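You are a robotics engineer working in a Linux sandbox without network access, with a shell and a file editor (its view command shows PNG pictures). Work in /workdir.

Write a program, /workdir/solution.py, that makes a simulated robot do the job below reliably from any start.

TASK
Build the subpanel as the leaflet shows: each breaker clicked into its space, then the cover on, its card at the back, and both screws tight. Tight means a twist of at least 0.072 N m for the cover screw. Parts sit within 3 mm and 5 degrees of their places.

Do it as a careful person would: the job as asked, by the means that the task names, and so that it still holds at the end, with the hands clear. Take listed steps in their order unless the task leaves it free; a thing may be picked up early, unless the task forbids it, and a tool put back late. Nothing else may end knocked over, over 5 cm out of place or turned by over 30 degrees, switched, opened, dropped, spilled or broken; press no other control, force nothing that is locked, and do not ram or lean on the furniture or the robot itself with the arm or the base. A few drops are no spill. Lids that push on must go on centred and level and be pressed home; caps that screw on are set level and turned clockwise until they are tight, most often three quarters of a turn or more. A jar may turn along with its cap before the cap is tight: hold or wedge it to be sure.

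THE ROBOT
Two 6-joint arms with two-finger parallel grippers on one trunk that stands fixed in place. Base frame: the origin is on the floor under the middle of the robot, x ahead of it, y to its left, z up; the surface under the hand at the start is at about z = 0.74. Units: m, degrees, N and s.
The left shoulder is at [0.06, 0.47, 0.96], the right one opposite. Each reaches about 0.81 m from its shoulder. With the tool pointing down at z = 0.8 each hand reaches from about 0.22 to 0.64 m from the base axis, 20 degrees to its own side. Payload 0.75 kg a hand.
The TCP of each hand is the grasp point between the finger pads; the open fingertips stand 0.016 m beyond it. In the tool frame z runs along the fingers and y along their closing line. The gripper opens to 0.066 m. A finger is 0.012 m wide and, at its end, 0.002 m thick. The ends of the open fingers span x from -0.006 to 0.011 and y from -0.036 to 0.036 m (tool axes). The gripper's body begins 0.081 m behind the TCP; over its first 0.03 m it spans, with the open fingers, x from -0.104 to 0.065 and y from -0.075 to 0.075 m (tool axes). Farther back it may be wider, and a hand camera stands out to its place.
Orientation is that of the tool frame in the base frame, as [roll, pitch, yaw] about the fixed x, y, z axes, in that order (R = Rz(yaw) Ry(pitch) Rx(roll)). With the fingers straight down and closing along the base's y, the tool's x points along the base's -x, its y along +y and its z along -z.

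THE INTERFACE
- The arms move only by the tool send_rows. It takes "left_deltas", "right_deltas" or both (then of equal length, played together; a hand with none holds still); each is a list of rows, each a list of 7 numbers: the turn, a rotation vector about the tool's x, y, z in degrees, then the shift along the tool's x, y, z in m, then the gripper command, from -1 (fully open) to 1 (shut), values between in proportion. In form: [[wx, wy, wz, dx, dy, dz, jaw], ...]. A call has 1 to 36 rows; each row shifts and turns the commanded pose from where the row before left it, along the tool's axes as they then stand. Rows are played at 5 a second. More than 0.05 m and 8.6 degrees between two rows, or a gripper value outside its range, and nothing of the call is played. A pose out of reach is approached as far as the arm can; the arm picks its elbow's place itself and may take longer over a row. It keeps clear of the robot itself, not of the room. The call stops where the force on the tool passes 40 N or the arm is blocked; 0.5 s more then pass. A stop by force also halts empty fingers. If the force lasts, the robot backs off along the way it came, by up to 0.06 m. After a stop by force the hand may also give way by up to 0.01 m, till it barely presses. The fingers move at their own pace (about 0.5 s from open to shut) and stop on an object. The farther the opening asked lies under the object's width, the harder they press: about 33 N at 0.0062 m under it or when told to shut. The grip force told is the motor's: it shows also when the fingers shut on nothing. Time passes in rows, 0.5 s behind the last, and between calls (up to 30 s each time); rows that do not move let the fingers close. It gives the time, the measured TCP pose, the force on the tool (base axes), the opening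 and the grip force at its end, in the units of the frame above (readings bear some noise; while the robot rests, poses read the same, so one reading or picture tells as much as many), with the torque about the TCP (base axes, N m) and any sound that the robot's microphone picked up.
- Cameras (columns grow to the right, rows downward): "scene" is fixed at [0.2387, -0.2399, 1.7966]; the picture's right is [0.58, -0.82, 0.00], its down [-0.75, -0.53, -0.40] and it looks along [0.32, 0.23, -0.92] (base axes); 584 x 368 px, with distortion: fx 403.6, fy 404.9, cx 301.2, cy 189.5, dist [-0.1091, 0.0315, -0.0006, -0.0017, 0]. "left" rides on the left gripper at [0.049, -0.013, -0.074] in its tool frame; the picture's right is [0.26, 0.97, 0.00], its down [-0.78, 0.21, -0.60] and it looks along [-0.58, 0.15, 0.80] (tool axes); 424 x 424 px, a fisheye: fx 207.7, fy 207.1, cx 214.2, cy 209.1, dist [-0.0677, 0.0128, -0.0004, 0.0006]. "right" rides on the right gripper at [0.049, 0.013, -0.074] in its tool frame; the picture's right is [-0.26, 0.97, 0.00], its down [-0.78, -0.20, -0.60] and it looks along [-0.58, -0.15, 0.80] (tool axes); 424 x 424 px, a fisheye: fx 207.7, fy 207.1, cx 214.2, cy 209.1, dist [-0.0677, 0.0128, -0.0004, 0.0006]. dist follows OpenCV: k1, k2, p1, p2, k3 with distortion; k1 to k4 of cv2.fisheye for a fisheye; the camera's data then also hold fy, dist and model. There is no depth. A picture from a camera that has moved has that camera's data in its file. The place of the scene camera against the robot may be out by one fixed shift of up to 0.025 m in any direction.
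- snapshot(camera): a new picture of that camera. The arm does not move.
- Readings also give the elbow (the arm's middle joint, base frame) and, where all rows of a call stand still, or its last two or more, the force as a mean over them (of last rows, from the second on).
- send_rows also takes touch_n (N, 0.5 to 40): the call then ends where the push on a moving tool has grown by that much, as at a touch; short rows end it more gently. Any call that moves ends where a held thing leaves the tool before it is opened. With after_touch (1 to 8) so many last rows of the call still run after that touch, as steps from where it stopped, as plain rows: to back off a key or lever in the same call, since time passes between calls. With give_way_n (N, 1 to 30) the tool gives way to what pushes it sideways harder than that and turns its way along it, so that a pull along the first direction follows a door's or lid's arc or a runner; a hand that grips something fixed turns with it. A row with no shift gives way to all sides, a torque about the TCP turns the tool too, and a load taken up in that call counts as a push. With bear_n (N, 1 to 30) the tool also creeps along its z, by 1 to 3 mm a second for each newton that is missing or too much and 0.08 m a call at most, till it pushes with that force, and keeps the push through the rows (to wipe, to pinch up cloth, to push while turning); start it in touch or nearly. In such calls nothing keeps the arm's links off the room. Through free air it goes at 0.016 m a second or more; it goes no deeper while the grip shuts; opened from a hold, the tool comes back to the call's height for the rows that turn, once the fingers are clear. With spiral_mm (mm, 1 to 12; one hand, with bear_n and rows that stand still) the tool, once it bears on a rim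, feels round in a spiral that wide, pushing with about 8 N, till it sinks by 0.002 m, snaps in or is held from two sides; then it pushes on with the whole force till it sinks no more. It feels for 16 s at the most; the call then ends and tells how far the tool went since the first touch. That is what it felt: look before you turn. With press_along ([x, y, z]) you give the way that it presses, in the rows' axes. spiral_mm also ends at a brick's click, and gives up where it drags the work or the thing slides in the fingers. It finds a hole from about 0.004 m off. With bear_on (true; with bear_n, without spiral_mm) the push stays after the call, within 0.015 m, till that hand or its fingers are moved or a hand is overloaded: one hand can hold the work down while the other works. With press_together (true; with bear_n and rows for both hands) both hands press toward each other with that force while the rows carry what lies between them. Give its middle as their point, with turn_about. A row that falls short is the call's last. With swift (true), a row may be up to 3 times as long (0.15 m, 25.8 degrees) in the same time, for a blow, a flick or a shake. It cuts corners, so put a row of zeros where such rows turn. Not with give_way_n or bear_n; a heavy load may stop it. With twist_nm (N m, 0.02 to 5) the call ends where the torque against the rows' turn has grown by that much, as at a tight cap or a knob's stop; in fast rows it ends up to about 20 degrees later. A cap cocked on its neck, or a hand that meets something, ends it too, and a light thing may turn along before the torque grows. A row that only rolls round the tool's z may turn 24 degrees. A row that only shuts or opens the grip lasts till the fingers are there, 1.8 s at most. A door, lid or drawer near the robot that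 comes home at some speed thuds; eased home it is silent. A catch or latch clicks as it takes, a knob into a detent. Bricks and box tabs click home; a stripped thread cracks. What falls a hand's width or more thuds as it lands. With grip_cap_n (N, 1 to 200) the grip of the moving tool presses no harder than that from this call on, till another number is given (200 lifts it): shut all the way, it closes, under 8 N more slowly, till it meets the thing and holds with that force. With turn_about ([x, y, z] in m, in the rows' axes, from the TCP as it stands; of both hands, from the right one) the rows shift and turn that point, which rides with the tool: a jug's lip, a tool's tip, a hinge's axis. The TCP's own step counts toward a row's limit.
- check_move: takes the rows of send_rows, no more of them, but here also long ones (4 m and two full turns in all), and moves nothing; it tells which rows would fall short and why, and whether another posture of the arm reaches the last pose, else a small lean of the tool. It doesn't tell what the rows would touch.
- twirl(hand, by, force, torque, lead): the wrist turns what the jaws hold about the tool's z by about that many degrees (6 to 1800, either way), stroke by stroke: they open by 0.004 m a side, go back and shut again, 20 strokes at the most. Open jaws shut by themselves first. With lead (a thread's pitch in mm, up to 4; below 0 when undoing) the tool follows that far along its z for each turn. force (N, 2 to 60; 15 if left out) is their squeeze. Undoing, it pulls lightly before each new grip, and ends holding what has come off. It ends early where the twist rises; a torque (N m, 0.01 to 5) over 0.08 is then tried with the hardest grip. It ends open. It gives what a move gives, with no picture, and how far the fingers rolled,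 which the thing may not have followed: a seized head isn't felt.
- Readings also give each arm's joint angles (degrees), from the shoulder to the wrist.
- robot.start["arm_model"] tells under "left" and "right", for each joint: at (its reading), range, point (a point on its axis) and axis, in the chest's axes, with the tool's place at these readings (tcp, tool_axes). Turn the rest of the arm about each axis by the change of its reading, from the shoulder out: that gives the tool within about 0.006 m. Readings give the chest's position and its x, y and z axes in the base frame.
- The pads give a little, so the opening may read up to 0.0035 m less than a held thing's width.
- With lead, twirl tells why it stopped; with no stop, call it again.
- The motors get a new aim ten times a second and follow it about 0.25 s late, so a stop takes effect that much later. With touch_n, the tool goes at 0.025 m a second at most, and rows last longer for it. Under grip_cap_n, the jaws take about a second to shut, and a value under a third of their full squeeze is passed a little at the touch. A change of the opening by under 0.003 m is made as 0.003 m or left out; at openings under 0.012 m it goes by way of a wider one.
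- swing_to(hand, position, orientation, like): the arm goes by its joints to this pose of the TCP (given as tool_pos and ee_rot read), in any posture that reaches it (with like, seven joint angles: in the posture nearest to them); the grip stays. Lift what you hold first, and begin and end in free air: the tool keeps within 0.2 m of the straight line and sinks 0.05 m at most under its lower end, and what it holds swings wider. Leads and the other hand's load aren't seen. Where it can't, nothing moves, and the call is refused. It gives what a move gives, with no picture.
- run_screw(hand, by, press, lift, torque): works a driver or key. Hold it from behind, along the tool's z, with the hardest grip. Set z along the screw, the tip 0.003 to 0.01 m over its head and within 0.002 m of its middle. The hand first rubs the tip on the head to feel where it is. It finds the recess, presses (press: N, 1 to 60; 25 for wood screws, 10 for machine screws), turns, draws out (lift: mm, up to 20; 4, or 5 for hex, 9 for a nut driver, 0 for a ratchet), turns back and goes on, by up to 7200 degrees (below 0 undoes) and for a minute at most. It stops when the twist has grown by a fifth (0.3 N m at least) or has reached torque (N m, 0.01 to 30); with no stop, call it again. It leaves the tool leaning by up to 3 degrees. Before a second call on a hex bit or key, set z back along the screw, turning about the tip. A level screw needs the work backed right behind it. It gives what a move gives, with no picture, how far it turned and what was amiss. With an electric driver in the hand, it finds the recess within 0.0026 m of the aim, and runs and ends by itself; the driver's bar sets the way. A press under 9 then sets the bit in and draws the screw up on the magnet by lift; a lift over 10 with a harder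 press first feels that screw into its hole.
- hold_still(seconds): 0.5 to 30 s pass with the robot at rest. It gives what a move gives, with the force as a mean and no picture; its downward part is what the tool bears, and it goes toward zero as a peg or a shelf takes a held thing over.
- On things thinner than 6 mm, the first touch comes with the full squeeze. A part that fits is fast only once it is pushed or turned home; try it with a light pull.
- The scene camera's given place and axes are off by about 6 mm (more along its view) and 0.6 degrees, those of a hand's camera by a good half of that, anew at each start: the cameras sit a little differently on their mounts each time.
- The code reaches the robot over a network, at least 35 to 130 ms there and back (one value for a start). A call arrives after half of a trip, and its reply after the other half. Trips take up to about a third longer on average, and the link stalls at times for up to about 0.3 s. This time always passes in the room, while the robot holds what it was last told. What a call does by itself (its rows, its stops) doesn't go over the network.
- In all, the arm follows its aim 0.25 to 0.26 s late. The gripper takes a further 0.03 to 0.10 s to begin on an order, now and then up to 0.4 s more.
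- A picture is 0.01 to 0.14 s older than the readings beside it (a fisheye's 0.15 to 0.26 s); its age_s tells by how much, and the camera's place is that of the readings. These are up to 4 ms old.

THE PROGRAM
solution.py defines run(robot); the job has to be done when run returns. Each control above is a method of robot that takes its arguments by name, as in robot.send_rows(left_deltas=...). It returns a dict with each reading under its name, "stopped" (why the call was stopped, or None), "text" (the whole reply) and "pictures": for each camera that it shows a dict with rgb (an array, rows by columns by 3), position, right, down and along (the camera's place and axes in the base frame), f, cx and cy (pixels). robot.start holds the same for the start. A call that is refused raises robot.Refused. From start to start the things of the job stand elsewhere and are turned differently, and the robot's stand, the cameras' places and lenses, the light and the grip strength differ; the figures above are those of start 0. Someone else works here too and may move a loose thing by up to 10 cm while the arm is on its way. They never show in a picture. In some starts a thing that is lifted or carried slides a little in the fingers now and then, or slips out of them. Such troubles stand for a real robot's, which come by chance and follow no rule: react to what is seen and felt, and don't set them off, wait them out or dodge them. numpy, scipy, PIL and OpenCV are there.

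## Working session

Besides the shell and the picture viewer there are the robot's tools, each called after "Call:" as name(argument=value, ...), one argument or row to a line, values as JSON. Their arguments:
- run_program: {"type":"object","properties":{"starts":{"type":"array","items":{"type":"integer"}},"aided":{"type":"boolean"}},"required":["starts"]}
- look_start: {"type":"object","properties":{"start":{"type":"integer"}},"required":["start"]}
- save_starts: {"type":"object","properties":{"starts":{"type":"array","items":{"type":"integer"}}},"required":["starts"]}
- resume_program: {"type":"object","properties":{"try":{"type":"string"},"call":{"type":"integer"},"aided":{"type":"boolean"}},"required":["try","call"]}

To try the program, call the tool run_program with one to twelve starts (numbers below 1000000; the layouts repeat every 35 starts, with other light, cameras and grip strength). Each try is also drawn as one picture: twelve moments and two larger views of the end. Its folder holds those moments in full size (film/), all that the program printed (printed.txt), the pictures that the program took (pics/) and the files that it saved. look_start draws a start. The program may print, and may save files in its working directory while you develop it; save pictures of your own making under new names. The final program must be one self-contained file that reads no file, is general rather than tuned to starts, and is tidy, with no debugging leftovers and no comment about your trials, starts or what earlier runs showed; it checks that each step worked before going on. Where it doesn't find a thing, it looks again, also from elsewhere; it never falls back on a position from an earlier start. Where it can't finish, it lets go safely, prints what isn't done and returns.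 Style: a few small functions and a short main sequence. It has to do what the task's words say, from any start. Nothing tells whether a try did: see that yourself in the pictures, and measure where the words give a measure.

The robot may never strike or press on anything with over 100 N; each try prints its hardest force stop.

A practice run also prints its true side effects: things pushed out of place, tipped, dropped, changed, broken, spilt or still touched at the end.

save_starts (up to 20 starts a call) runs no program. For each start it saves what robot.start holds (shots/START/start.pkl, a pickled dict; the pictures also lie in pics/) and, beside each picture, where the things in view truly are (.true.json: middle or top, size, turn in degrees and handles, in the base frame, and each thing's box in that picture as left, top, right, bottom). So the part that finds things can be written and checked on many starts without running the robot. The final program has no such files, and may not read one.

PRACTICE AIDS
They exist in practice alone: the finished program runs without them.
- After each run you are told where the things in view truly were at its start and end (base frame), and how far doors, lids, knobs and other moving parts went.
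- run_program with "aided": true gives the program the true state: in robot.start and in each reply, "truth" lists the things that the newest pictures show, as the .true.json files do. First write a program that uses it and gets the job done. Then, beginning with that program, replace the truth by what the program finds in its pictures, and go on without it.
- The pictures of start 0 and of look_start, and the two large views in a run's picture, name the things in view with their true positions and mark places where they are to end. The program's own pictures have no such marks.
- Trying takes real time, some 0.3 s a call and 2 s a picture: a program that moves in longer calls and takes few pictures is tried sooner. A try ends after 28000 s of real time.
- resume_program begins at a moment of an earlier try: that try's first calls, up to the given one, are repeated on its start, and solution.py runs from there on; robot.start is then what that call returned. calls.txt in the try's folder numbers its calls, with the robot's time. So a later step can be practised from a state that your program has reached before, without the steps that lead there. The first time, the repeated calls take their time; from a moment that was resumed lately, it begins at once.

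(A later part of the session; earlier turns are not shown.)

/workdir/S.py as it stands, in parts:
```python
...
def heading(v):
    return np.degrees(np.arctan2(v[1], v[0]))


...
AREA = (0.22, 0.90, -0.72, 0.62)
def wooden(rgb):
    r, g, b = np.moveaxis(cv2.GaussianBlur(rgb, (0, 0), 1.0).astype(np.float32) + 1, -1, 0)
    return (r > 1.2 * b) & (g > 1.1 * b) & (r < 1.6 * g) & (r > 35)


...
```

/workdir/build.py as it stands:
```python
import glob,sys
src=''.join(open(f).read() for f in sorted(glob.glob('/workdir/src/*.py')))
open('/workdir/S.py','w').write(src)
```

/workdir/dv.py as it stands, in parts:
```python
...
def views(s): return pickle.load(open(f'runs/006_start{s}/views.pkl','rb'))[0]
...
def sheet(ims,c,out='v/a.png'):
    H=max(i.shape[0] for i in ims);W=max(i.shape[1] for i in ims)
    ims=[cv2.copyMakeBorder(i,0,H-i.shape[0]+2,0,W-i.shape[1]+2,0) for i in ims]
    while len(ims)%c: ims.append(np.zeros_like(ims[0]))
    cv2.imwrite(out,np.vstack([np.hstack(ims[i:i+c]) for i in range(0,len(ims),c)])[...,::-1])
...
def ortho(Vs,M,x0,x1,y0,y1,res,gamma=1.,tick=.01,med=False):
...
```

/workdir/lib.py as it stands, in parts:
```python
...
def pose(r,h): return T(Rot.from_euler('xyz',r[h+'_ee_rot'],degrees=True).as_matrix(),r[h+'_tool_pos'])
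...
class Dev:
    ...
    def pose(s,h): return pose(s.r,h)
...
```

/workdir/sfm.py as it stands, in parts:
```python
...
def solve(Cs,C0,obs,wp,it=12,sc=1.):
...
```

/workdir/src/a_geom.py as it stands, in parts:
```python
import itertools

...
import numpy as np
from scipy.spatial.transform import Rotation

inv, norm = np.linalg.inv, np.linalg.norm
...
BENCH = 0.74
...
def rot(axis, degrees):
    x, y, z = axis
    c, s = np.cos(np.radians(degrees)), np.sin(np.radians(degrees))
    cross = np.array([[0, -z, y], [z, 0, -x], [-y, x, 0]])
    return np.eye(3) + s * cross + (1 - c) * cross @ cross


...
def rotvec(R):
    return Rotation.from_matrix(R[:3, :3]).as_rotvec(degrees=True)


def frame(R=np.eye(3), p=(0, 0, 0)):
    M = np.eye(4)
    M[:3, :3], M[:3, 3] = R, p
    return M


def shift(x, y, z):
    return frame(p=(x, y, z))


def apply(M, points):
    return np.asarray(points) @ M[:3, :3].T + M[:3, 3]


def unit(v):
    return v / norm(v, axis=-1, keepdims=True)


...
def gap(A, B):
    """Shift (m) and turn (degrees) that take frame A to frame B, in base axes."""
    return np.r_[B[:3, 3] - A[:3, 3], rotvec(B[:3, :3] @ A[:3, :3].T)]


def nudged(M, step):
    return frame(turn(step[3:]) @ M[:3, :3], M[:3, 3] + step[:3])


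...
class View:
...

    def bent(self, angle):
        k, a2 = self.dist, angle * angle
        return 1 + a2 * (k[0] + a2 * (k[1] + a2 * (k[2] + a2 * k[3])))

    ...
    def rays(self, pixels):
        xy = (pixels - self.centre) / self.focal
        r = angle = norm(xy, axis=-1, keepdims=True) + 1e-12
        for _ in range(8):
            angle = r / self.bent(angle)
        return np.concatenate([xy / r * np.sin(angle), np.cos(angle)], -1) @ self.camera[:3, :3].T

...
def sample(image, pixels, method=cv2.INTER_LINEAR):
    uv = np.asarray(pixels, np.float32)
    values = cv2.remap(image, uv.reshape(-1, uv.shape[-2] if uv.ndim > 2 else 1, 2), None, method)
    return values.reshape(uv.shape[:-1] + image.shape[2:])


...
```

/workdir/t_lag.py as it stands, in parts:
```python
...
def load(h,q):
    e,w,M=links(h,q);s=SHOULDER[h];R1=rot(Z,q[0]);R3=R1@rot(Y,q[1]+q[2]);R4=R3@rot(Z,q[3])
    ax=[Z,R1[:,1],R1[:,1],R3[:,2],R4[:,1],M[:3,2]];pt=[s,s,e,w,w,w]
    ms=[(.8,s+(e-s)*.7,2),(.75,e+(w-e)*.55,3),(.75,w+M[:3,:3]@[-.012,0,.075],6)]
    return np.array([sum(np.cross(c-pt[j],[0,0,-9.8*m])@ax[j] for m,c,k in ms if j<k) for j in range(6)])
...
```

```bash
cd /workdir && sed -i 's/^from scipy.spatial.transform import Rotation/from scipy.spatial import ConvexHull\nfrom scipy.spatial.transform import Rotation/' src/a_geom.py && cat > src/d_shapes.py <<'E'


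# ---------------------------------------------------------------- shapes (sizes in mm; x to the back, y to the left)

PAINTS = {"wood": (190, 160, 110), "dark": (50, 52, 56), "white": (215, 215, 210), "steel": (160, 172, 185),
          "floor": (75, 75, 72), "metal": (110, 110, 112), "copper": (130, 80, 45), "orange": (225, 125, 40),
          "red": (170, 35, 35), "blue": (40, 80, 170), "yellow": (200, 165, 25), "green": (40, 125, 60),
          "pine": (200, 155, 95)}
PAINT = {name: number for number, name in enumerate(PAINTS)}
HIDDEN = len(PAINTS)


def block(paint, x, y, z):
    """A box; each extent is a pair of limits or a half size."""
    return paint, list(itertools.product(*[(-e, e) if np.isscalar(e) else e for e in (x, y, z)]))


def rod(paint, radius, z, x=0, y=0):
    angles = np.radians(np.arange(0, 360, 30))
    return paint, [(x + radius * np.cos(a), y + radius * np.sin(a), end) for a in angles for end in z]


class Solid:
    """A union of convex parts, with points along their edges."""

    def __init__(self, parts, spacing=3):
        planes, points, tangents = [], [], []
        for _, corners in parts:
            hull = ConvexHull(np.array(corners) / 1000)
            planes.append(np.unique(hull.equations.round(6) + 0.0, axis=0))
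            for facet, (others, ends) in enumerate(zip(hull.neighbors, hull.simplices)):
                for k, other in enumerate(others):
                    if other > facet and hull.equations[facet, :3] @ hull.equations[other, :3] < 0.999:
                        a, b = hull.points[np.delete(ends, k)]
                        count = max(1, round(1000 * norm(b - a) / spacing))
                        points.append(a + (b - a) * (np.arange(count)[:, None] + 0.5) / count)
                        tangents.append(np.tile(unit(b - a), (count, 1)))
        self.planes = np.vstack(planes)
        self.starts = np.cumsum([0] + [len(p) for p in planes[:-1]])
        self.paints = np.array([PAINT.get(paint, HIDDEN) for paint, _ in parts])
        self.corners = np.vstack([corners for _, corners in parts]) / 1000
        self.middle = (self.corners.min(0) + self.corners.max(0)) / 2
        self.radius = norm(self.corners - self.middle, axis=1).max()
        outside = self.distance(np.vstack(points)) > -1e-4
        self.points, self.tangents = np.vstack(points)[outside], np.vstack(tangents)[outside]

    def distance(self, points):
        heights = points @ self.planes[:, :3].T + self.planes[:, 3]
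        return np.maximum.reduceat(heights, self.starts, axis=1).min(1)

    def cast(self, origins, rays):
        """How far each ray goes till it hits, and the paint there."""
        speed = rays @ self.planes[:, :3].T + 1e-12
        t = -(origins @ self.planes[:, :3].T + self.planes[:, 3]) / speed
        enter = np.maximum.reduceat(np.where(speed < 0, t, 0), self.starts, axis=1)
        leave = np.minimum.reduceat(np.where(speed > 0, t, np.inf), self.starts, axis=1)
        enter[enter >= leave] = np.inf
        return enter.min(1), self.paints[enter.argmin(1)]


def breaker_solid(colour, poles):
    w = 12.7 * poles - 0.2
    return Solid([block("dark", 35, w - 1.5, (0, 13)), block("dark", 37, w, (13, 57)), block("dark", 22, w, (57, 69)),
                  block("white", 20.5, w + 0.2, (22.3, 47.8)), block(colour, (-19, -5), w - 2.5, (69, 80)),
                  block(colour, (24, 35), w - 2.5, (56, 57.3))])


PITCH, BOSS, RIM = 25.4, 121.5, 74
SPACES = PITCH * (3.5 - np.arange(8))
BOX = Solid([block("floor", 79, 134, (0, 3)), block("dark", 42, 104, (3, 17))]
            + [block("steel", (77.5 * s, 80 * s), 135, (0, RIM)) for s in (1, -1)]
            + [block("steel", 80, (132.5 * s, 135 * s), (0, RIM)) for s in (1, -1)]
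            + [rod("white", 9.5, (62, RIM), y=BOSS * s) for s in (1, -1)]
            + [block("white", 9, (126 * s, 133 * s), (62, RIM)) for s in (1, -1)]
            + [rod("dark", 2, (70, RIM + 0.1), y=BOSS * s) for s in (1, -1)]
            + [block("copper", (14, 30), (y - 1.2, y + 1.2), (14, 20)) for y in SPACES], 4)
COVER = Solid([block("steel", (23 * s, 84 * s), 139, (0, 9)) for s in (1, -1)]
              + [block("steel", 24, (102.5 * s, 139 * s), (0, 9)) for s in (1, -1)]
              + [block("white", (29, 65), 102.5, (8, 9.2)), block("orange", (-68, -38), (-111, -50), (8, 9.2)),
                 block("dark", (-56, -44), 22.5, (9, 33))]
              + [block("dark", 3, (BOSS * s - 3, BOSS * s + 3), (8, 9.1)) for s in (1, -1)], 4)
SCREW = Solid([rod("metal", 2, (0, 18.5)), rod("metal", 4.3, (18.5, 22))], 1)
HOLDER = Solid([block("pine", 19, 40, (0, 19))] + [rod("dark", 2, (15, 19.1), y=20 * s) for s in (1, -1)])
DRIVER = Solid([rod("metal", 3, (-102, 5)), rod("orange", 14, (5, 30)), rod("dark", 15.5, (30, 92)),
                rod("orange", 13, (92, 102))])


@functools.lru_cache(None)
def fingers(opening, grown):
    """Both fingers in the tool frame, for an opening in mm."""
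    sections = ((16.5 + grown, 6, 2), (-50, 30, 24), (-75, 30, 24))
    return Solid([("finger", [(3 + a * (half + grown), s * (opening / 2 + b), z) for z, half, thick in sections
                              for a in (1, -1) for b in (-grown, thick + grown)]) for s in (1, -1)], 8)


class Thing:
    def __init__(self, name, solid, pose):
        self.name, self.solid, self.pose = name, solid, pose

    @property
    def middle(self):
        return apply(self.pose, self.solid.middle)

    def at(self, pose):
        return Thing(self.name, self.solid, pose)
E
sed -i 's/^import itertools/import functools\nimport itertools/' src/a_geom.py
cat > src/e_fit.py <<'E'


# ---------------------------------------------------------------- fitting shapes to pictures

TONE = np.array([[1 / 3, 1 / 3, 1 / 3], [2, 0, -2], [-1, 2, -1]], np.float32).T
ON_BENCH = np.array([0.02, 0.02, 0.001, 0.3, 0.3, 20])
IN_HAND = np.array([0.004, 0.0008, 0.004, 1, 8, 1])


def tone(rgb):
    """Log brightness and two log colour contrasts."""
    return np.log(np.asarray(rgb, np.float32) + 20) @ TONE


TONES = tone(list(PAINTS.values()) + [(0, 0, 0)])


def trace(view, rays, things):
    """Depth, paint and owner (-1: the bench) of what these rays of a view should meet."""
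    eye = view.camera[:3, 3]
    depth = (BENCH - eye[2]) / np.minimum(rays[:, 2], -1e-3)
    x, y, _ = (eye + rays * depth[:, None]).T
    paint = np.where((x > AREA[0]) & (x < AREA[1]) & (y > -0.85) & (y < AREA[3]), PAINT["wood"], HIDDEN)
    owner = np.full(len(rays), -1)
    for number, thing in enumerate(things + [Thing("hand", fingers(round(view.opening * 1000), 1.5), view.tool)]):
        near = np.flatnonzero(norm(np.cross(rays, thing.middle - eye), axis=1) < thing.solid.radius)
        if len(near):
            t, hit = thing.solid.cast(apply(inv(thing.pose), eye), rays[near] @ thing.pose[:3, :3])
            first = t < depth[near]
            depth[near[first]], paint[near[first]], owner[near[first]] = t[first], hit[first], number
    paint[rays @ view.camera[:3, 2] < 0.53] = HIDDEN
    return depth, paint, owner


def outline(thing, view, others):
    """The thing's edge points where the paint changes in this view: points, normals in the picture, contrasts."""
    points, tangents = apply(thing.pose, thing.solid.points), thing.solid.tangents @ thing.pose[:3, :3].T
    away = points - view.camera[:3, 3]
    across = np.cross(unit(away), tangents)
    (d1, p1, o1), (d2, p2, o2) = (trace(view, unit(away + s * unit(across)), [thing] + others) for s in (1e-4, -1e-4))
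    keep = (p1 != p2) & (np.maximum(p1, p2) < HIDDEN) & (abs(np.minimum(d1, d2) - norm(away, axis=1)) < 0.002)
    keep &= ((o1 == 0) | (o2 == 0)) & (norm(across, axis=1) > 0.3)
    uv = view.pixels(points[keep])
    along = unit(view.pixels(points[keep] + 1e-4 * tangents[keep]) - uv)
    side = view.pixels(points[keep] + 1e-4 * across[keep]) - uv
    return points[keep], unit(side - along * (side * along).sum(1, keepdims=True)), (TONES[p1] - TONES[p2])[keep]


def edge_strength(view, uv, normals, contrasts, offsets):
    """How much of the expected contrast shows at each offset along each normal."""
    steps = np.arange(offsets[0] - 3, offsets[-1] + 3.1, 0.5)
    profile = sample(view.tones, uv[:, None] + steps[:, None] * normals[:, None])
    profile = np.einsum("nkc,nc->nk", profile, contrasts) / ((contrasts ** 2).sum(1, keepdims=True) + 0.05)
    kernel = (steps[:, None] - offsets) * np.exp(-(steps[:, None] - offsets) ** 2 / 2)
    return np.clip(profile @ (2.6 * kernel / abs(kernel).sum(0)), 0, 1.5)


def refine(thing, views, others=(), loose=ON_BENCH, about=None, reach=(10, 4, 3)):
    """Moves a thing's pose till its edges lie on those in the views; gives the share of them that was found."""
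    about = shift(*thing.middle) if about is None else about
    start, x, found = inv(about) @ thing.pose, np.zeros(6), np.zeros(1)
    others = [other for other in others if other is not thing]
    for pixels in reach:
        offsets, strength, J = np.arange(-pixels, pixels + 0.1, 0.5), [], []
        for view in views:
            points, normals, contrasts = outline(thing, view, others)
            if len(points) > 3:
                uv, own = view.pixels(points), apply(inv(thing.pose), points)
                strength.append(edge_strength(view, uv, normals, contrasts, offsets))
                moved = [view.pixels(apply(about @ nudged(np.eye(4), x + d) @ start, own)) for d in np.eye(6) * 1e-4]
                J.append(((moved - uv) * normals).sum(2).T * 1e4)
        if not J:
            return 0.0
        strength, J, dx = np.vstack(strength) ** 2, np.vstack(J), np.zeros(6)
        for width in np.geomspace(pixels / 2, 1, 14):
            belief = strength * np.exp(-((offsets - (J @ dx)[:, None]) / width) ** 2 / 2)
            found = belief.sum(1) / (belief.sum(1) + 0.4)
            weighted = J.T * found * min(1, 60 / len(J)) / width ** 2 * 4
            dx = np.linalg.solve(weighted @ J + np.diag(loose ** -2.0),
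                                 weighted @ (belief @ offsets / (belief.sum(1) + 1e-9)) - x / loose ** 2)
        x = x + dx
        thing.pose = about @ nudged(np.eye(4), x) @ start
    return found.mean()
E
python3 - <<'E'
s=open('/workdir/src/a_geom.py').read()
s=s.replace('''    def bent(self, angle):''','''    @functools.cached_property
    def tones(self):
        """The picture's tones, balanced so that its wood looks as usual."""
        wood = self.rgb[wooden(self.rgb)]
        usual = wood[wood.sum(1) >= np.median(wood.sum(1))] if len(wood) > 2000 else [PAINTS["wood"]]
        return tone(self.rgb * (PAINTS["wood"] / np.median(usual, axis=0)))

    def bent(self, angle):''')
open('/workdir/src/a_geom.py','w').write(s)
E
python3 build.py; cat >> dv.py <<'E'
def overlay(v,ths,half=None,sc=3,gamma=.7,others=(),at=None):
    t=ths[0];c=np.round(v.pixels(t.middle if at is None else np.array(at))).astype(int)
    if half is None: half=int(207*t.solid.radius/norm(t.middle-v.camera[:3,3])*1.1)+6;sc=max(1,round(150/half))
    im=cv2.warpAffine(v.rgb,np.array([[sc,0,(half-c[0])*sc],[0,sc,(half-c[1])*sc]],float),(2*half*sc,2*half*sc),flags=cv2.INTER_CUBIC)
    im=(255*(im/255.)**gamma).astype(np.uint8)
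    for t in ths:
        P,n,_=outline(t,v,[o for o in list(ths)+list(others) if o is not t])
        for u in (v.pixels(P)-c+half)*sc: cv2.circle(im,tuple(np.round(u).astype(int).tolist()),1 if sc>1 else 0,(0,255,0) ,-1)
    return im
def lying(x,y,yaw,side,w):
    # yaw: heading of the breaker's top
    return frame(rot(Z,yaw+90*side)@rot(X,90*side),[x,y,BENCH+w/2])@shift(0,0,-.04)
E
cat > t1.py <<'E'
from dv import *
import time
V=pickle.load(open('runs/010_start0/views.pkl','rb'))
box=Thing('box',BOX,frame(rot(Z,1),[.414,-.11,.74]))
t=time.time();print(refine(box,V[3:18]),box.pose[:3,3],rotvec(box.pose),time.time()-t)
for v in V[3:18]:
    b=box.at(box.pose);f=refine(b,[v]);print(round(f,2),gap(box.pose,b.pose)*[1000,1000,1000,1,1,1])
ims=[overlay(V[i],[box],170,2) for i in(3,15)]
sheet(ims,2)
E
python3 t1.py
```

```text
0.6863261737426043 [ 0.4151 -0.1061  0.7401] [-0.1852  0.1647  2.0344] 0.5799071788787842
0.71 [-1.1569  0.5385  0.5049 -0.1986  0.8088 -0.1924]
0.74 [-0.4502 -0.1712  0.9329  0.0179  0.2232 -0.0998]
0.71 [ 2.1925 -0.1969 -0.0096  0.5446 -0.6416 -0.1351]
0.78 [-0.4882 -0.3942  0.2678 -0.106   0.2335  0.0153]
0.64 [-0.67   -0.7526 -0.2182  0.0475  0.7     0.0239]
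0.69 [ 2.3643  0.8863 -0.531  -0.0752 -0.8397 -0.1585]
0.62 [ 1.4949 -0.6109 -0.6136 -0.291  -0.6146  0.6479]
0.73 [-0.7387 -0.029   0.4705 -0.1687  0.6046 -0.0794]
0.79 [-0.0394 -0.3244  0.3622 -0.1849  0.0284 -0.1485]
0.71 [ 2.0136  1.0108 -0.1229  0.019  -0.8622 -0.361 ]
0.74 [ 2.1795  0.535   0.462   0.098  -0.6225 -0.4739]
0.72 [-0.5651  0.0156 -0.0168  0.0474 -0.0694  0.0016]
0.69 [-0.6721  0.0311  0.4189  0.0174  0.4097  0.2465]
0.69 [ 2.136   0.1421  0.1868  0.391  -0.9726 -0.3897]
0.67 [-0.8873 -0.5901 -1.0005 -0.352   0.5788  0.1605]
```

View /workdir/v/a.png

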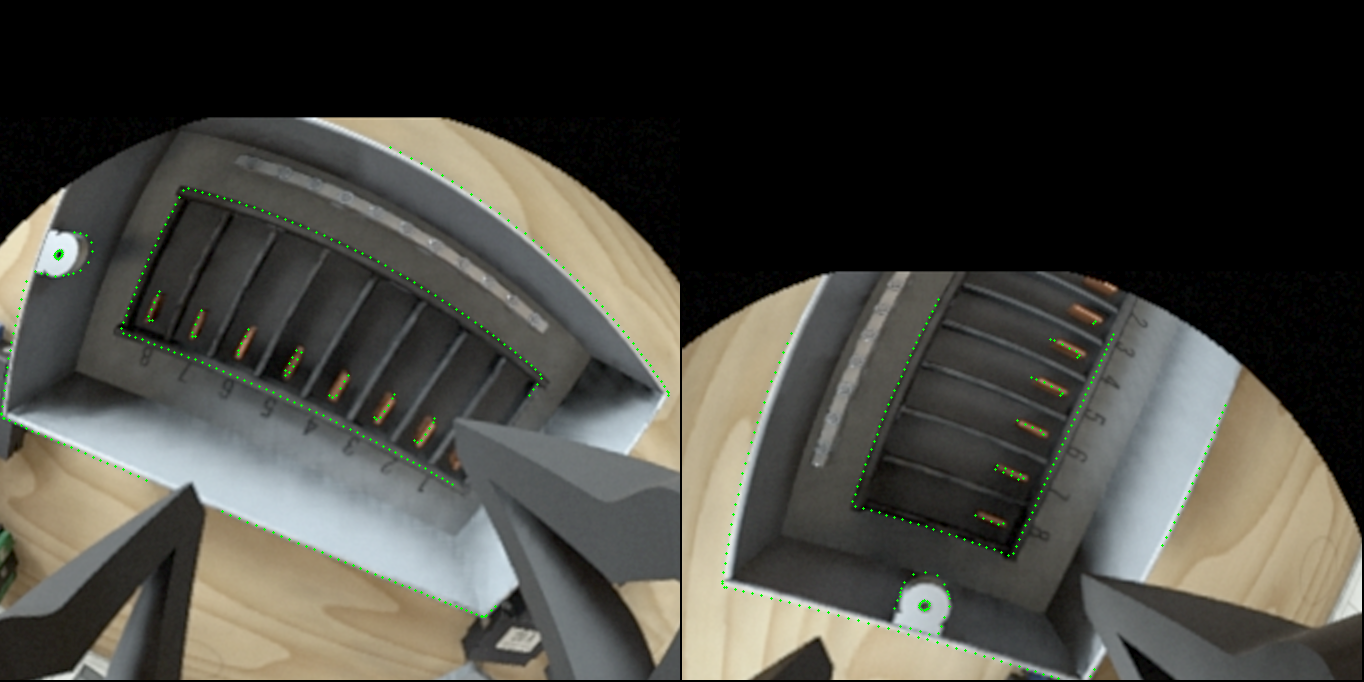

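```bash
cd /workdir && cat > dims.py <<'E'
from dv import *
from scipy.spatial import cKDTree
import copy
def fitdims(make,dims,items,its=5,vs=(.0006,.2),sd=2.):
    """make(d,item_index)->Solid ; items: list of (pose, views, others)"""
    names=list(dims);d0=np.array([dims[n] for n in names],float);d=d0.copy();K=len(d)
    poses=[it[0].copy() for it in items];Vs=[[copy.copy(v) for v in it[1]] for it in items]
    N=K+6*len(items)+6*sum(map(len,Vs));acc=np.zeros(N)
    sig=np.r_[[sd]*K,np.tile([.02,.02,.001,.2,.2,20],len(items)),np.tile([vs[0]]*3+[vs[1]]*3,sum(map(len,Vs)))]
    for it in range(its):
        Js,Ss=[],[];col=K+6*len(items);pix=4 if it==0 else 3;offs=np.arange(-pix,pix+.1,.5)
        for i,item in enumerate(items):
            s0=make(dict(zip(names,d)),i);sk=[make(dict(zip(names,d+.03*e)),i) for e in np.eye(K)];trees=[cKDTree(s.points) for s in sk]
            th=Thing('t',s0,poses[i])
            for v in Vs[i]:
                P,n,c=outline(th,v,list(item[2]))
                if len(P)>3:
                    uv=v.pixels(P);own=apply(inv(th.pose),P);J=np.zeros((len(P),N))
                    for k in range(K):
                        dist,j=trees[k].query(own);q=np.where(dist[:,None]<3e-4,sk[k].points[j],own);J[:,k]=((v.pixels(apply(th.pose,q))-uv)*n).sum(1)/.03
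                    for k,e in enumerate(np.eye(6)*1e-4):
                        J[:,K+6*i+k]=((v.pixels(apply(nudged(th.pose,e),own))-uv)*n).sum(1)*1e4
                        w=copy.copy(v);w.camera=nudged(v.camera,e);J[:,col+k]=((w.pixels(P)-uv)*n).sum(1)*1e4
                    Js.append(J);Ss.append(edge_strength(v,uv,n,c,offs)**2)
                col+=6
        J,S_=np.vstack(Js),np.vstack(Ss);dx=np.zeros(N)
        for w in np.geomspace(pix/2,1,20):
            b=S_*np.exp(-((offs-(J@dx)[:,None])/w)**2/2);f=b.sum(1)/(b.sum(1)+.4);W=J.T*f/w**2
            H=W@J+np.diag(sig**-2.);dx=np.linalg.solve(H,W@(b@offs/(b.sum(1)+1e-9))-acc/sig**2)
        acc+=dx;d+=dx[:K];col=K+6*len(items)
        for i in range(len(items)):
            poses[i]=nudged(poses[i],dx[K+6*i:K+6*i+6])
            for v in Vs[i]: v.camera=nudged(v.camera,dx[col:col+6]);col+=6
    sdv=np.sqrt(np.diag(np.linalg.inv(H)))
    print('found %.2f'%f.mean(),' '.join('%s=%.1f(%.1f)'%(n,a,s) for n,a,s in zip(names,d,sdv)))
    return dict(zip(names,d)),poses,Vs
def near(Vs,p,n=12):
    ok=[v for v in Vs if unit(p-v.camera[:3,3])@v.camera[:3,2]>.6 and trace(v,unit(p-v.camera[:3,3])[None],[])[1][0]<HIDDEN]
    return sorted(ok,key=lambda v:norm(p-v.camera[:3,3]))[:n]
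E
cat > t1.py <<'E'
from dims import *
V=pickle.load(open('runs/010_start0/views.pkl','rb'))
def mk(d,i):
    g=type('D',(),d);W,L=g.W,g.L
    return Solid([block("floor", W-1, L-1, (0, 3)), block("dark", g.px, g.py, (3, g.ph))]
            + [block("steel", ((W-2.5) * s, W * s), L, (0, g.rim)) for s in (1, -1)]
            + [block("steel", W, ((L-2.5) * s, L * s), (0, g.rim)) for s in (1, -1)]
            + [rod("steel", g.br, (g.rim-3, g.rim), y=g.boss * s) for s in (1, -1)]
            + [rod("dark", g.hr, (70, g.rim + 0.1), y=g.boss * s) for s in (1, -1)]
            + [block("copper", (g.s0, g.s1), (y - g.sw, y + g.sw), (g.ph-1, g.sh)) for y in g.pitch*(3.5-np.arange(8))], 4)
items=[(frame(rot(Z,2),[.4151,-.1061,.74]),V[3:18],[])]
for s,p in((0,[.62,-.095]),(1,[.57,-.003]),(2,[.57,-.093])):
    b=Thing('b',BOX,shift(*p,.74));vs=near(views(s),b.middle,10);print(refine(b,vs),b.pose[:3,3],rotvec(b.pose));items.append((b.pose,vs,[]))
d0=dict(W=79,L=134,px=42,py=104,ph=16,rim=74,br=9.5,boss=121.5,hr=2,s0=14,s1=30,sw=1.2,sh=20,pitch=25.5)
d,poses,Vs=fitdims(mk,d0,items[1:],6)
d,poses,Vs=fitdims(mk,d0,items,7)
B=poses[0]@frame(rot(Z,-90));pickle.dump((poses,Vs),open('v/boxfit.pkl','wb'))
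sheet([ortho(Vs[0],B@shift(0,0,h),.02,.14,-.05,.05,.00025,.5) for h in(.074,.021,.018,.015,.012,.008)],3)
E
python3 t1.py
```

```text
0.6690286597861232 [ 0.6219 -0.0937  0.7423] [ 0.0156 -0.1245  0.6231]
0.7191917507370079 [ 0.5695 -0.0042  0.7412] [-0.0127  0.1135 -0.024 ]
0.6781694905251086 [ 0.5659 -0.0915  0.7418] [-0.1095  0.1597  1.032 ]
found 0.73 W=79.6(0.1) L=134.4(0.1) px=41.1(0.1) py=104.5(0.2) ph=19.6(0.2) rim=75.0(0.2) br=10.6(0.2) boss=122.0(0.2) hr=2.5(0.1) s0=16.5(0.3) s1=30.0(0.2) sw=3.5(0.1) sh=24.1(0.3) pitch=25.3(0.0)
found 0.63 W=79.7(0.1) L=134.4(0.1) px=40.1(0.1) py=103.8(0.1) ph=21.2(0.3) rim=77.0(0.2) br=10.2(0.1) boss=121.6(0.2) hr=1.9(0.1) s0=15.3(0.1) s1=30.2(0.1) sw=2.6(0.1) sh=27.3(0.3) pitch=25.2(0.0)
```

View /workdir/v/a.png

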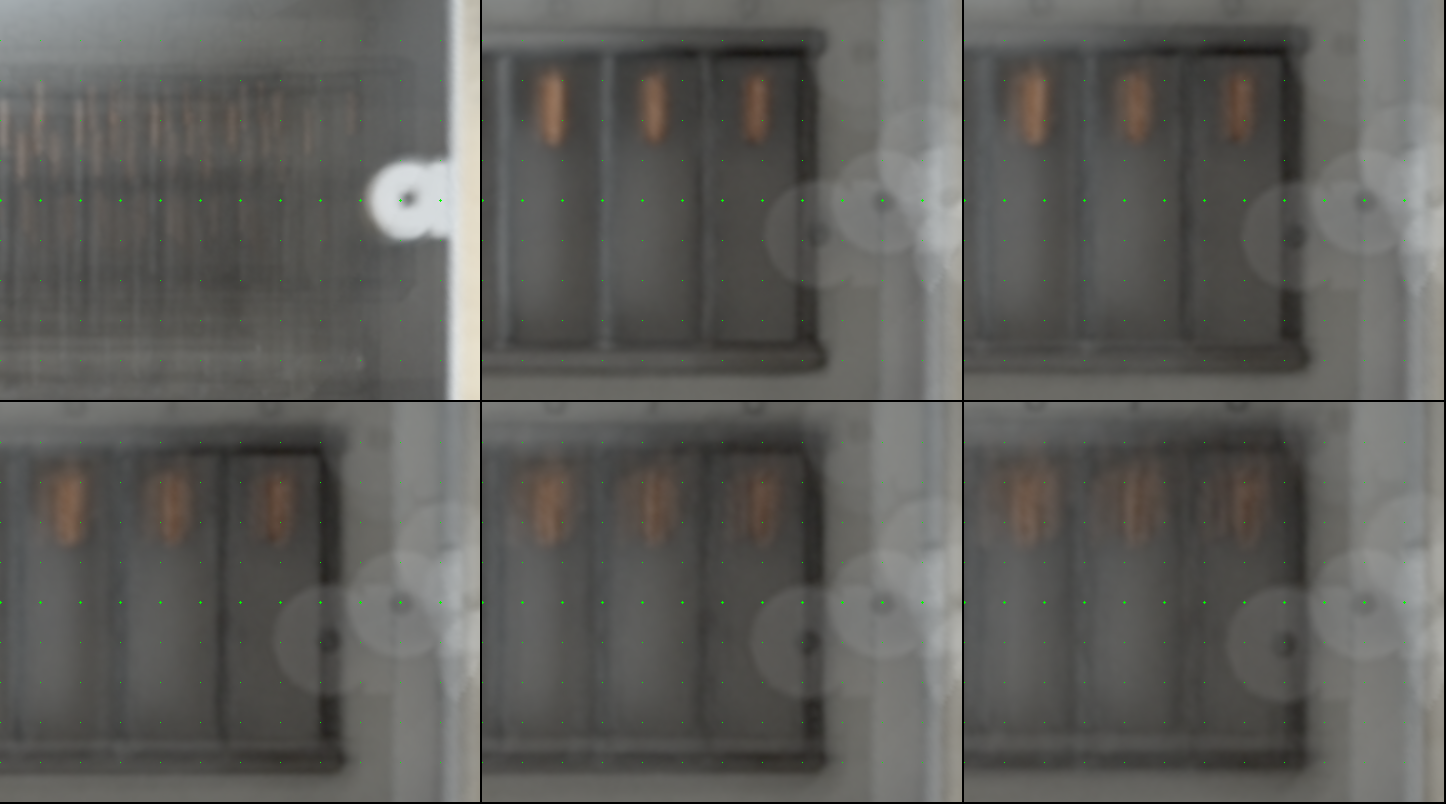

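```bash
cd /workdir && python3 - <<'E'
s=open('src/d_shapes.py').read()
a=s.index("PITCH, BOSS, RIM");b=s.index("COVER = ")
s=s[:a]+'''BOSS, RIM = 122, 74
SPACES = 25.4 * (3.5 - np.arange(8))
BOX = Solid([block("floor", 79, 134, (0, 3)), block("dark", 40.3, 104, (3, 18.5))]
            + [block("steel", (77.2 * s, 79.7 * s), 134.5, (0, RIM)) for s in (1, -1)]
            + [block("steel", 79.7, (132 * s, 134.5 * s), (0, RIM)) for s in (1, -1)]
            + [rod("steel", 10.2, (RIM - 3, RIM), y=BOSS * s) for s in (1, -1)]
            + [rod("dark", 2, (RIM - 3, RIM + 0.1), y=BOSS * s) for s in (1, -1)]
            + [block("copper", (15.3, 30.2), (y - 2.3, y + 2.3), (17, 24)) for y in SPACES], 4)
'''+s[b:]
open('src/d_shapes.py','w').write(s)
E
python3 build.py; cat > t1.py <<'E'
from dims import *
import json
out={}
for s,dy in((0,.006),(1,-.003),(2,.007)):
    vs=views(s);th=[]
    for t in json.load(open(f'shots/{s}/pics/000_scene.true.json'))['things']:
        c=np.array(t['centre'])+[0,dy,0];n=t['name'];nv=near(vs,c,5);H=[]
        if 'breaker' in n:
            poles=2 if 'double' in n else 1
            for col in (['green'] if poles==2 else ['red','blue','yellow']):
                so=breaker_solid(col,poles)
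                if t['tilt']>45: H+=[(col,(k,sd),so,lying(c[0],c[1],t['yaw']+k,sd,.025*poles)) for k in(0,180) for sd in(1,-1)]
                else: H+=[(col,(k,0),so,frame(rot(Z,t['yaw']+k),[c[0],c[1],.74])) for k in(90,-90)]
        elif 'cover' in n and 'screw' not in n: H=[('cover',k,COVER,frame(rot(Z,t['yaw']+k),[c[0],c[1],.74])) for k in(90,-90)]
        elif 'box' in n: H=[('box',k,BOX,frame(rot(Z,t['yaw']+k),[c[0],c[1],.74])) for k in(90,)]
        elif 'driver' in n: H=[('driver',k,DRIVER,frame(rot(Z,t['yaw']+k)@rot(Y,90),c)) for k in(0,180)]
        R_=[]
        for col,k,so,P in H:
            x=Thing(col,so,P);R_.append((refine(x,nv,reach=(6,3)),k,x))
        if R_:
            R_.sort(key=lambda r:-r[0]);x=R_[0][2];th.append(x);print(s,n,x.name,R_[0][1],np.round([r[0] for r in R_[:3]],2),((x.middle-t['centre'])*1000).round(1))
    out[s]=th
pickle.dump(out,open('v/things.pkl','wb'))
sheet([overlay(near(views(0),t.middle,2)[0],[t],others=out[0]) for t in out[0]],5)
E
python3 t1.py
```

```text
0 panel cover cover 90 [0.73 0.51] [-0.   7.2  3. ]
0 double breaker green (180, -1) [0.69 0.55 0.47] [4.3 8.2 0.7]
0 single breaker red (180, -1) [0.64 0.6  0.59] [0.1 5.4 0.8]
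0 single breaker blue (180, -1) [0.67 0.57 0.57] [3.6 6.2 1.6]
0 single breaker yellow (180, -1) [0.6  0.57 0.52] [0.2 5.4 0.3]
0 single breaker red (90, 0) [0.5  0.44 0.43] [6.  5.6 0.2]
0 single breaker blue (180, -1) [0.65 0.55 0.55] [-1.   6.8  0.5]
0 single breaker red (180, -1) [0.73 0.71 0.69] [5.8 6.6 1.4]
0 panel screwdriver driver 180 [0.45 0.17] [ 0.4  1.3 -2.9]
0 subpanel box box 90 [0.78] [1.3 5.9 1.7]
1 panel cover cover 90 [0.77 0.57] [-0.9 -4.4  1.5]
1 double breaker green (180, -1) [0.71 0.56 0.47] [-0.7 -3.9 -0.4]
1 single breaker red (90, 0) [0.47 0.4  0.38] [ 1.7 -3.7 -1.6]
1 single breaker blue (180, -1) [0.76 0.69 0.69] [ 0.7 -3.3  1. ]
1 single breaker yellow (180, -1) [0.63 0.61 0.55] [ 0.5 -4.  -0.7]
1 single breaker red (90, 0) [0.58 0.5  0.45] [ 0.1 -3.7 -0.6]
1 single breaker blue (180, -1) [0.71 0.62 0.62] [-0.2 -4.2 -1.5]
1 single breaker red (180, -1) [0.75 0.71 0.67] [-1.4 -3.   0.7]
1 panel screwdriver driver 180 [0.52 0.1 ] [ 0.7 -7.  -2.7]
1 subpanel box box 90 [0.79] [-0.8 -4.4  1.6]
2 panel cover cover 90 [0.74 0.57] [-9.5 11.   1.7]
2 double breaker green (180, -1) [0.62 0.43 0.43] [ 0.3 10.5 -0.3]
2 single breaker red (180, -1) [0.75 0.73 0.73] [-6.   6.6  1.3]
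2 single breaker blue (90, 0) [0.63 0.48 0.46] [ 0.4  7.9 -1. ]
2 single breaker yellow (180, -1) [0.61 0.59 0.51] [-7.6  6.5 -1.2]
2 single breaker red (90, 0) [0.47 0.39 0.37] [-0.4  6.3 -0.7]
2 single breaker blue (180, 1) [0.3  0.28 0.26] [ 3.7 13.3  0.4]
2 single breaker red (180, -1) [0.68 0.62 0.59] [3.7 8.9 0.2]
2 panel screwdriver driver 180 [0.47 0.22] [-2.9  2.3 -0.9]
2 subpanel box box 90 [0.77] [-4.7  8.   1.7]
```

View /workdir/v/a.png

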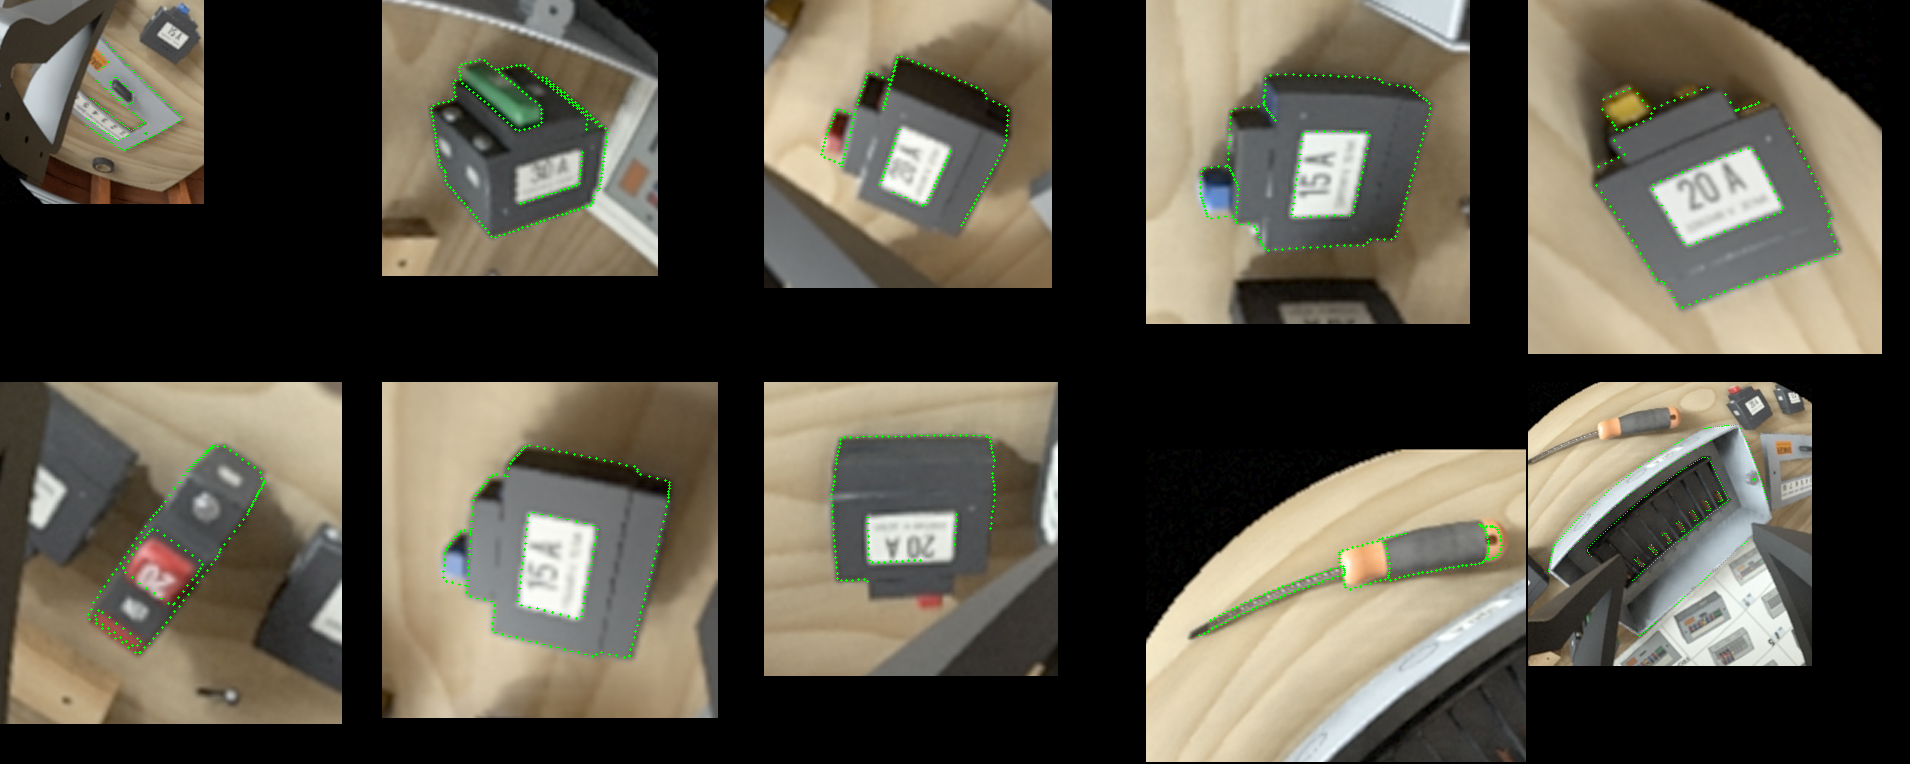

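```bash
cd /workdir && cat > t1.py <<'E'
from dims import *
out=pickle.load(open('v/things.pkl','rb'));V7=pickle.load(open('runs/007_start0/log.pkl','rb'))[1]
items=[];meta=[]
for s in (0,1):
    vs=views(s)
    for t in out[s]:
        if t.name in('red','blue','yellow','green'):
            items.append((t.pose,near(vs+(V7[:11]+V7[21:27] if s==0 else []),t.middle,8),[o for o in out[s] if o is not t]));meta.append(t.name)
def mk(d,i):
    g=type('D',(),d);c=meta[i];w=g.w+(12.7 if c=='green' else 0)
    return Solid([block("dark", g.fl, w - g.fw, (0, g.h1)), block("dark", g.bl, w, (g.h1, g.h2)), block("dark", g.nl, w-g.nw, (g.h2, g.h3)),
                  block("white", g.ll, w + 0.2, (g.l0, g.l1)), block(c, (g.a0, g.a1), w - g.aw, (g.h3, g.h4)),
                  block(c, (g.p0, g.p1), w - g.pw, (g.h2-1, g.h2+.3))])
d0=dict(w=12.5,fl=35,fw=1.5,h1=13,bl=37,h2=57,nl=22,nw=.2,h3=69,ll=20.5,l0=22.3,l1=47.8,a0=-19,a1=-5,aw=2.5,h4=80,p0=24,p1=35,pw=2.5)
d,poses,Vs=fitdims(mk,d0,items,5)
items=[]
for s in (0,1,2):
    t=[t for t in out[s] if t.name=='cover'][0];items.append((t.pose,near(views(s)+(V7[8:11] if s==0 else []),t.middle,12),[o for o in out[s] if o is not t]))
def mc(d,i):
    g=type('D',(),d)
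    return Solid([block("steel", (g.wx * s, g.W * s), g.L, (0, g.h)) for s in (1, -1)]
              + [block("steel", g.wx+1, (g.wy * s, g.L * s), (0, g.h)) for s in (1, -1)]
              + [block("white", (g.c0, g.c1), g.cy, (g.h-1, g.h+.2)), block("orange", (g.o0, g.o1), (g.o2, g.o3), (g.h-1, g.h+.2)),
                 block("dark", (g.t0, g.t1), g.ty, (g.h, g.th))]
              + [block("dark", g.hs, (g.hy * s - g.hs, g.hy * s + g.hs), (g.h-1, g.h+.1)) for s in (1, -1)], 4)
d,poses,Vs=fitdims(mc,dict(wx=23,W=84,L=139,h=9,wy=102.5,c0=29,c1=65,cy=102.5,o0=-68,o1=-38,o2=-111,o3=-50,t0=-56,t1=-44,ty=22.5,th=33,hs=3,hy=122),items,6)
print([p[2,3] for p in poses])
ims=[ortho(Vs[1],poses[1]@frame(rot(Z,-90))@shift(0,0,d['h']/1000),-.145,.145,-.09,.09,.0004,.7)]
t=[t for t in out[1] if t.name=='driver'][0]
ims+=[ortho(near(views(1),t.middle,4),frame(rot(Z,heading(t.pose[:3,2])),t.middle),-.11,.11,-.03,.03,.0003,.7)]
sheet(ims,2)
# paint statistics
st={}
for s in (0,1,2):
  for v in views(s)[::3]:
    uv=np.stack(np.meshgrid(np.arange(2,424,2.),np.arange(2,424,2.)),-1);r=v.rays(uv.reshape(-1,2));_,p,o=trace(v,r,out[s]);p=p.reshape(uv.shape[:2]).astype(np.uint8)
    ok=cv2.erode(p,np.ones((3,3)))==cv2.dilate(p,np.ones((3,3)));T=v.tones[2::2,2::2];o=o.reshape(p.shape)
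    for k,n in enumerate(PAINTS):
        for nm,sel in (((n+'-box',np.isin(o,[i for i,t in enumerate(out[s]) if t.name=='box'])),(n,~np.isin(o,[i for i,t in enumerate(out[s]) if t.name=='box'])))):
            st.setdefault(nm,[]).append(T[ok&(p==k)&sel])
for n,a in st.items():
    a=np.vstack(a)
    if len(a)>20: m=np.median(a,0);print(n,len(a),(np.exp(m@np.linalg.inv(TONE))-20).round(),np.percentile(a,[5,50,95],axis=0).T.round(2).tolist())
E
python3 t1.py
```

```text
found 0.68 w=12.2(0.1) fl=35.5(0.1) fw=2.0(0.1) h1=13.9(0.2) bl=37.1(0.0) h2=58.5(0.1) nl=21.4(0.1) nw=0.3(0.1) h3=70.6(0.1) ll=20.6(0.0) l0=23.5(0.1) l1=48.8(0.1) a0=-16.7(0.1) a1=-3.6(0.1) aw=3.6(0.1) h4=80.9(0.1) p0=23.1(0.2) p1=36.7(0.1) pw=1.6(0.1)
found 0.71 wx=23.6(0.1) W=87.3(0.1) L=141.0(0.2) h=4.8(0.1) wy=103.8(0.2) c0=30.8(0.2) c1=68.1(0.2) cy=104.2(0.2) o0=-67.0(0.2) o1=-37.8(0.2) o2=-111.2(0.3) o3=-51.3(0.2) t0=-54.2(0.2) t1=-46.5(0.2) ty=20.8(0.1) th=26.0(0.2) hs=3.5(0.2) hy=123.3(0.4)
[np.float64(0.7452365693891198), np.float64(0.7405946771587035), np.float64(0.7413138949772426)]
wood 942356 [178. 148. 101.] [[4.56, 5.07, 5.29], [0.8, 0.99, 1.27], [0.13, 0.17, 0.2]]
dark-box 14562 [25. 22. 19.] [[3.21, 3.74, 4.1], [0.04, 0.27, 0.48], [-0.05, 0.03, 0.1]]
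dark 49376 [59. 57. 52.] [[3.58, 4.33, 4.92], [0.02, 0.18, 0.62], [-0.01, 0.04, 0.09]]
white 9798 [207. 200. 174.] [[4.52, 5.36, 5.57], [0.16, 0.32, 0.71], [0.05, 0.09, 0.12]]
steel-box 51820 [145. 148. 139.] [[3.96, 5.1, 5.4], [-0.15, 0.07, 0.73], [0.03, 0.08, 0.1]]
steel 11388 [142. 141. 132.] [[4.66, 5.06, 5.27], [0.03, 0.13, 0.31], [0.04, 0.06, 0.08]]
floor-box 5811 [70. 65. 55.] [[3.78, 4.42, 4.85], [0.07, 0.35, 0.5], [0.01, 0.07, 0.11]]
orange 2130 [209. 122.  63.] [[4.28, 4.94, 5.3], [1.21, 2.02, 2.74], [-0.06, 0.05, 0.29]]
red 821 [177.  74.  64.] [[3.91, 4.75, 5.38], [0.66, 1.71, 2.34], [-0.88, -0.63, -0.11]]
blue 626 [ 72. 103. 147.] [[3.94, 4.82, 5.18], [-1.65, -1.2, -0.23], [-0.09, -0.02, 0.1]]
yellow 267 [175. 128.  46.] [[3.86, 4.82, 5.22], [1.45, 2.16, 3.22], [0.21, 0.52, 0.88]]
green 177 [ 54. 109.  61.] [[4.14, 4.52, 4.81], [-0.33, -0.18, 0.05], [0.82, 1.03, 1.16]]
```

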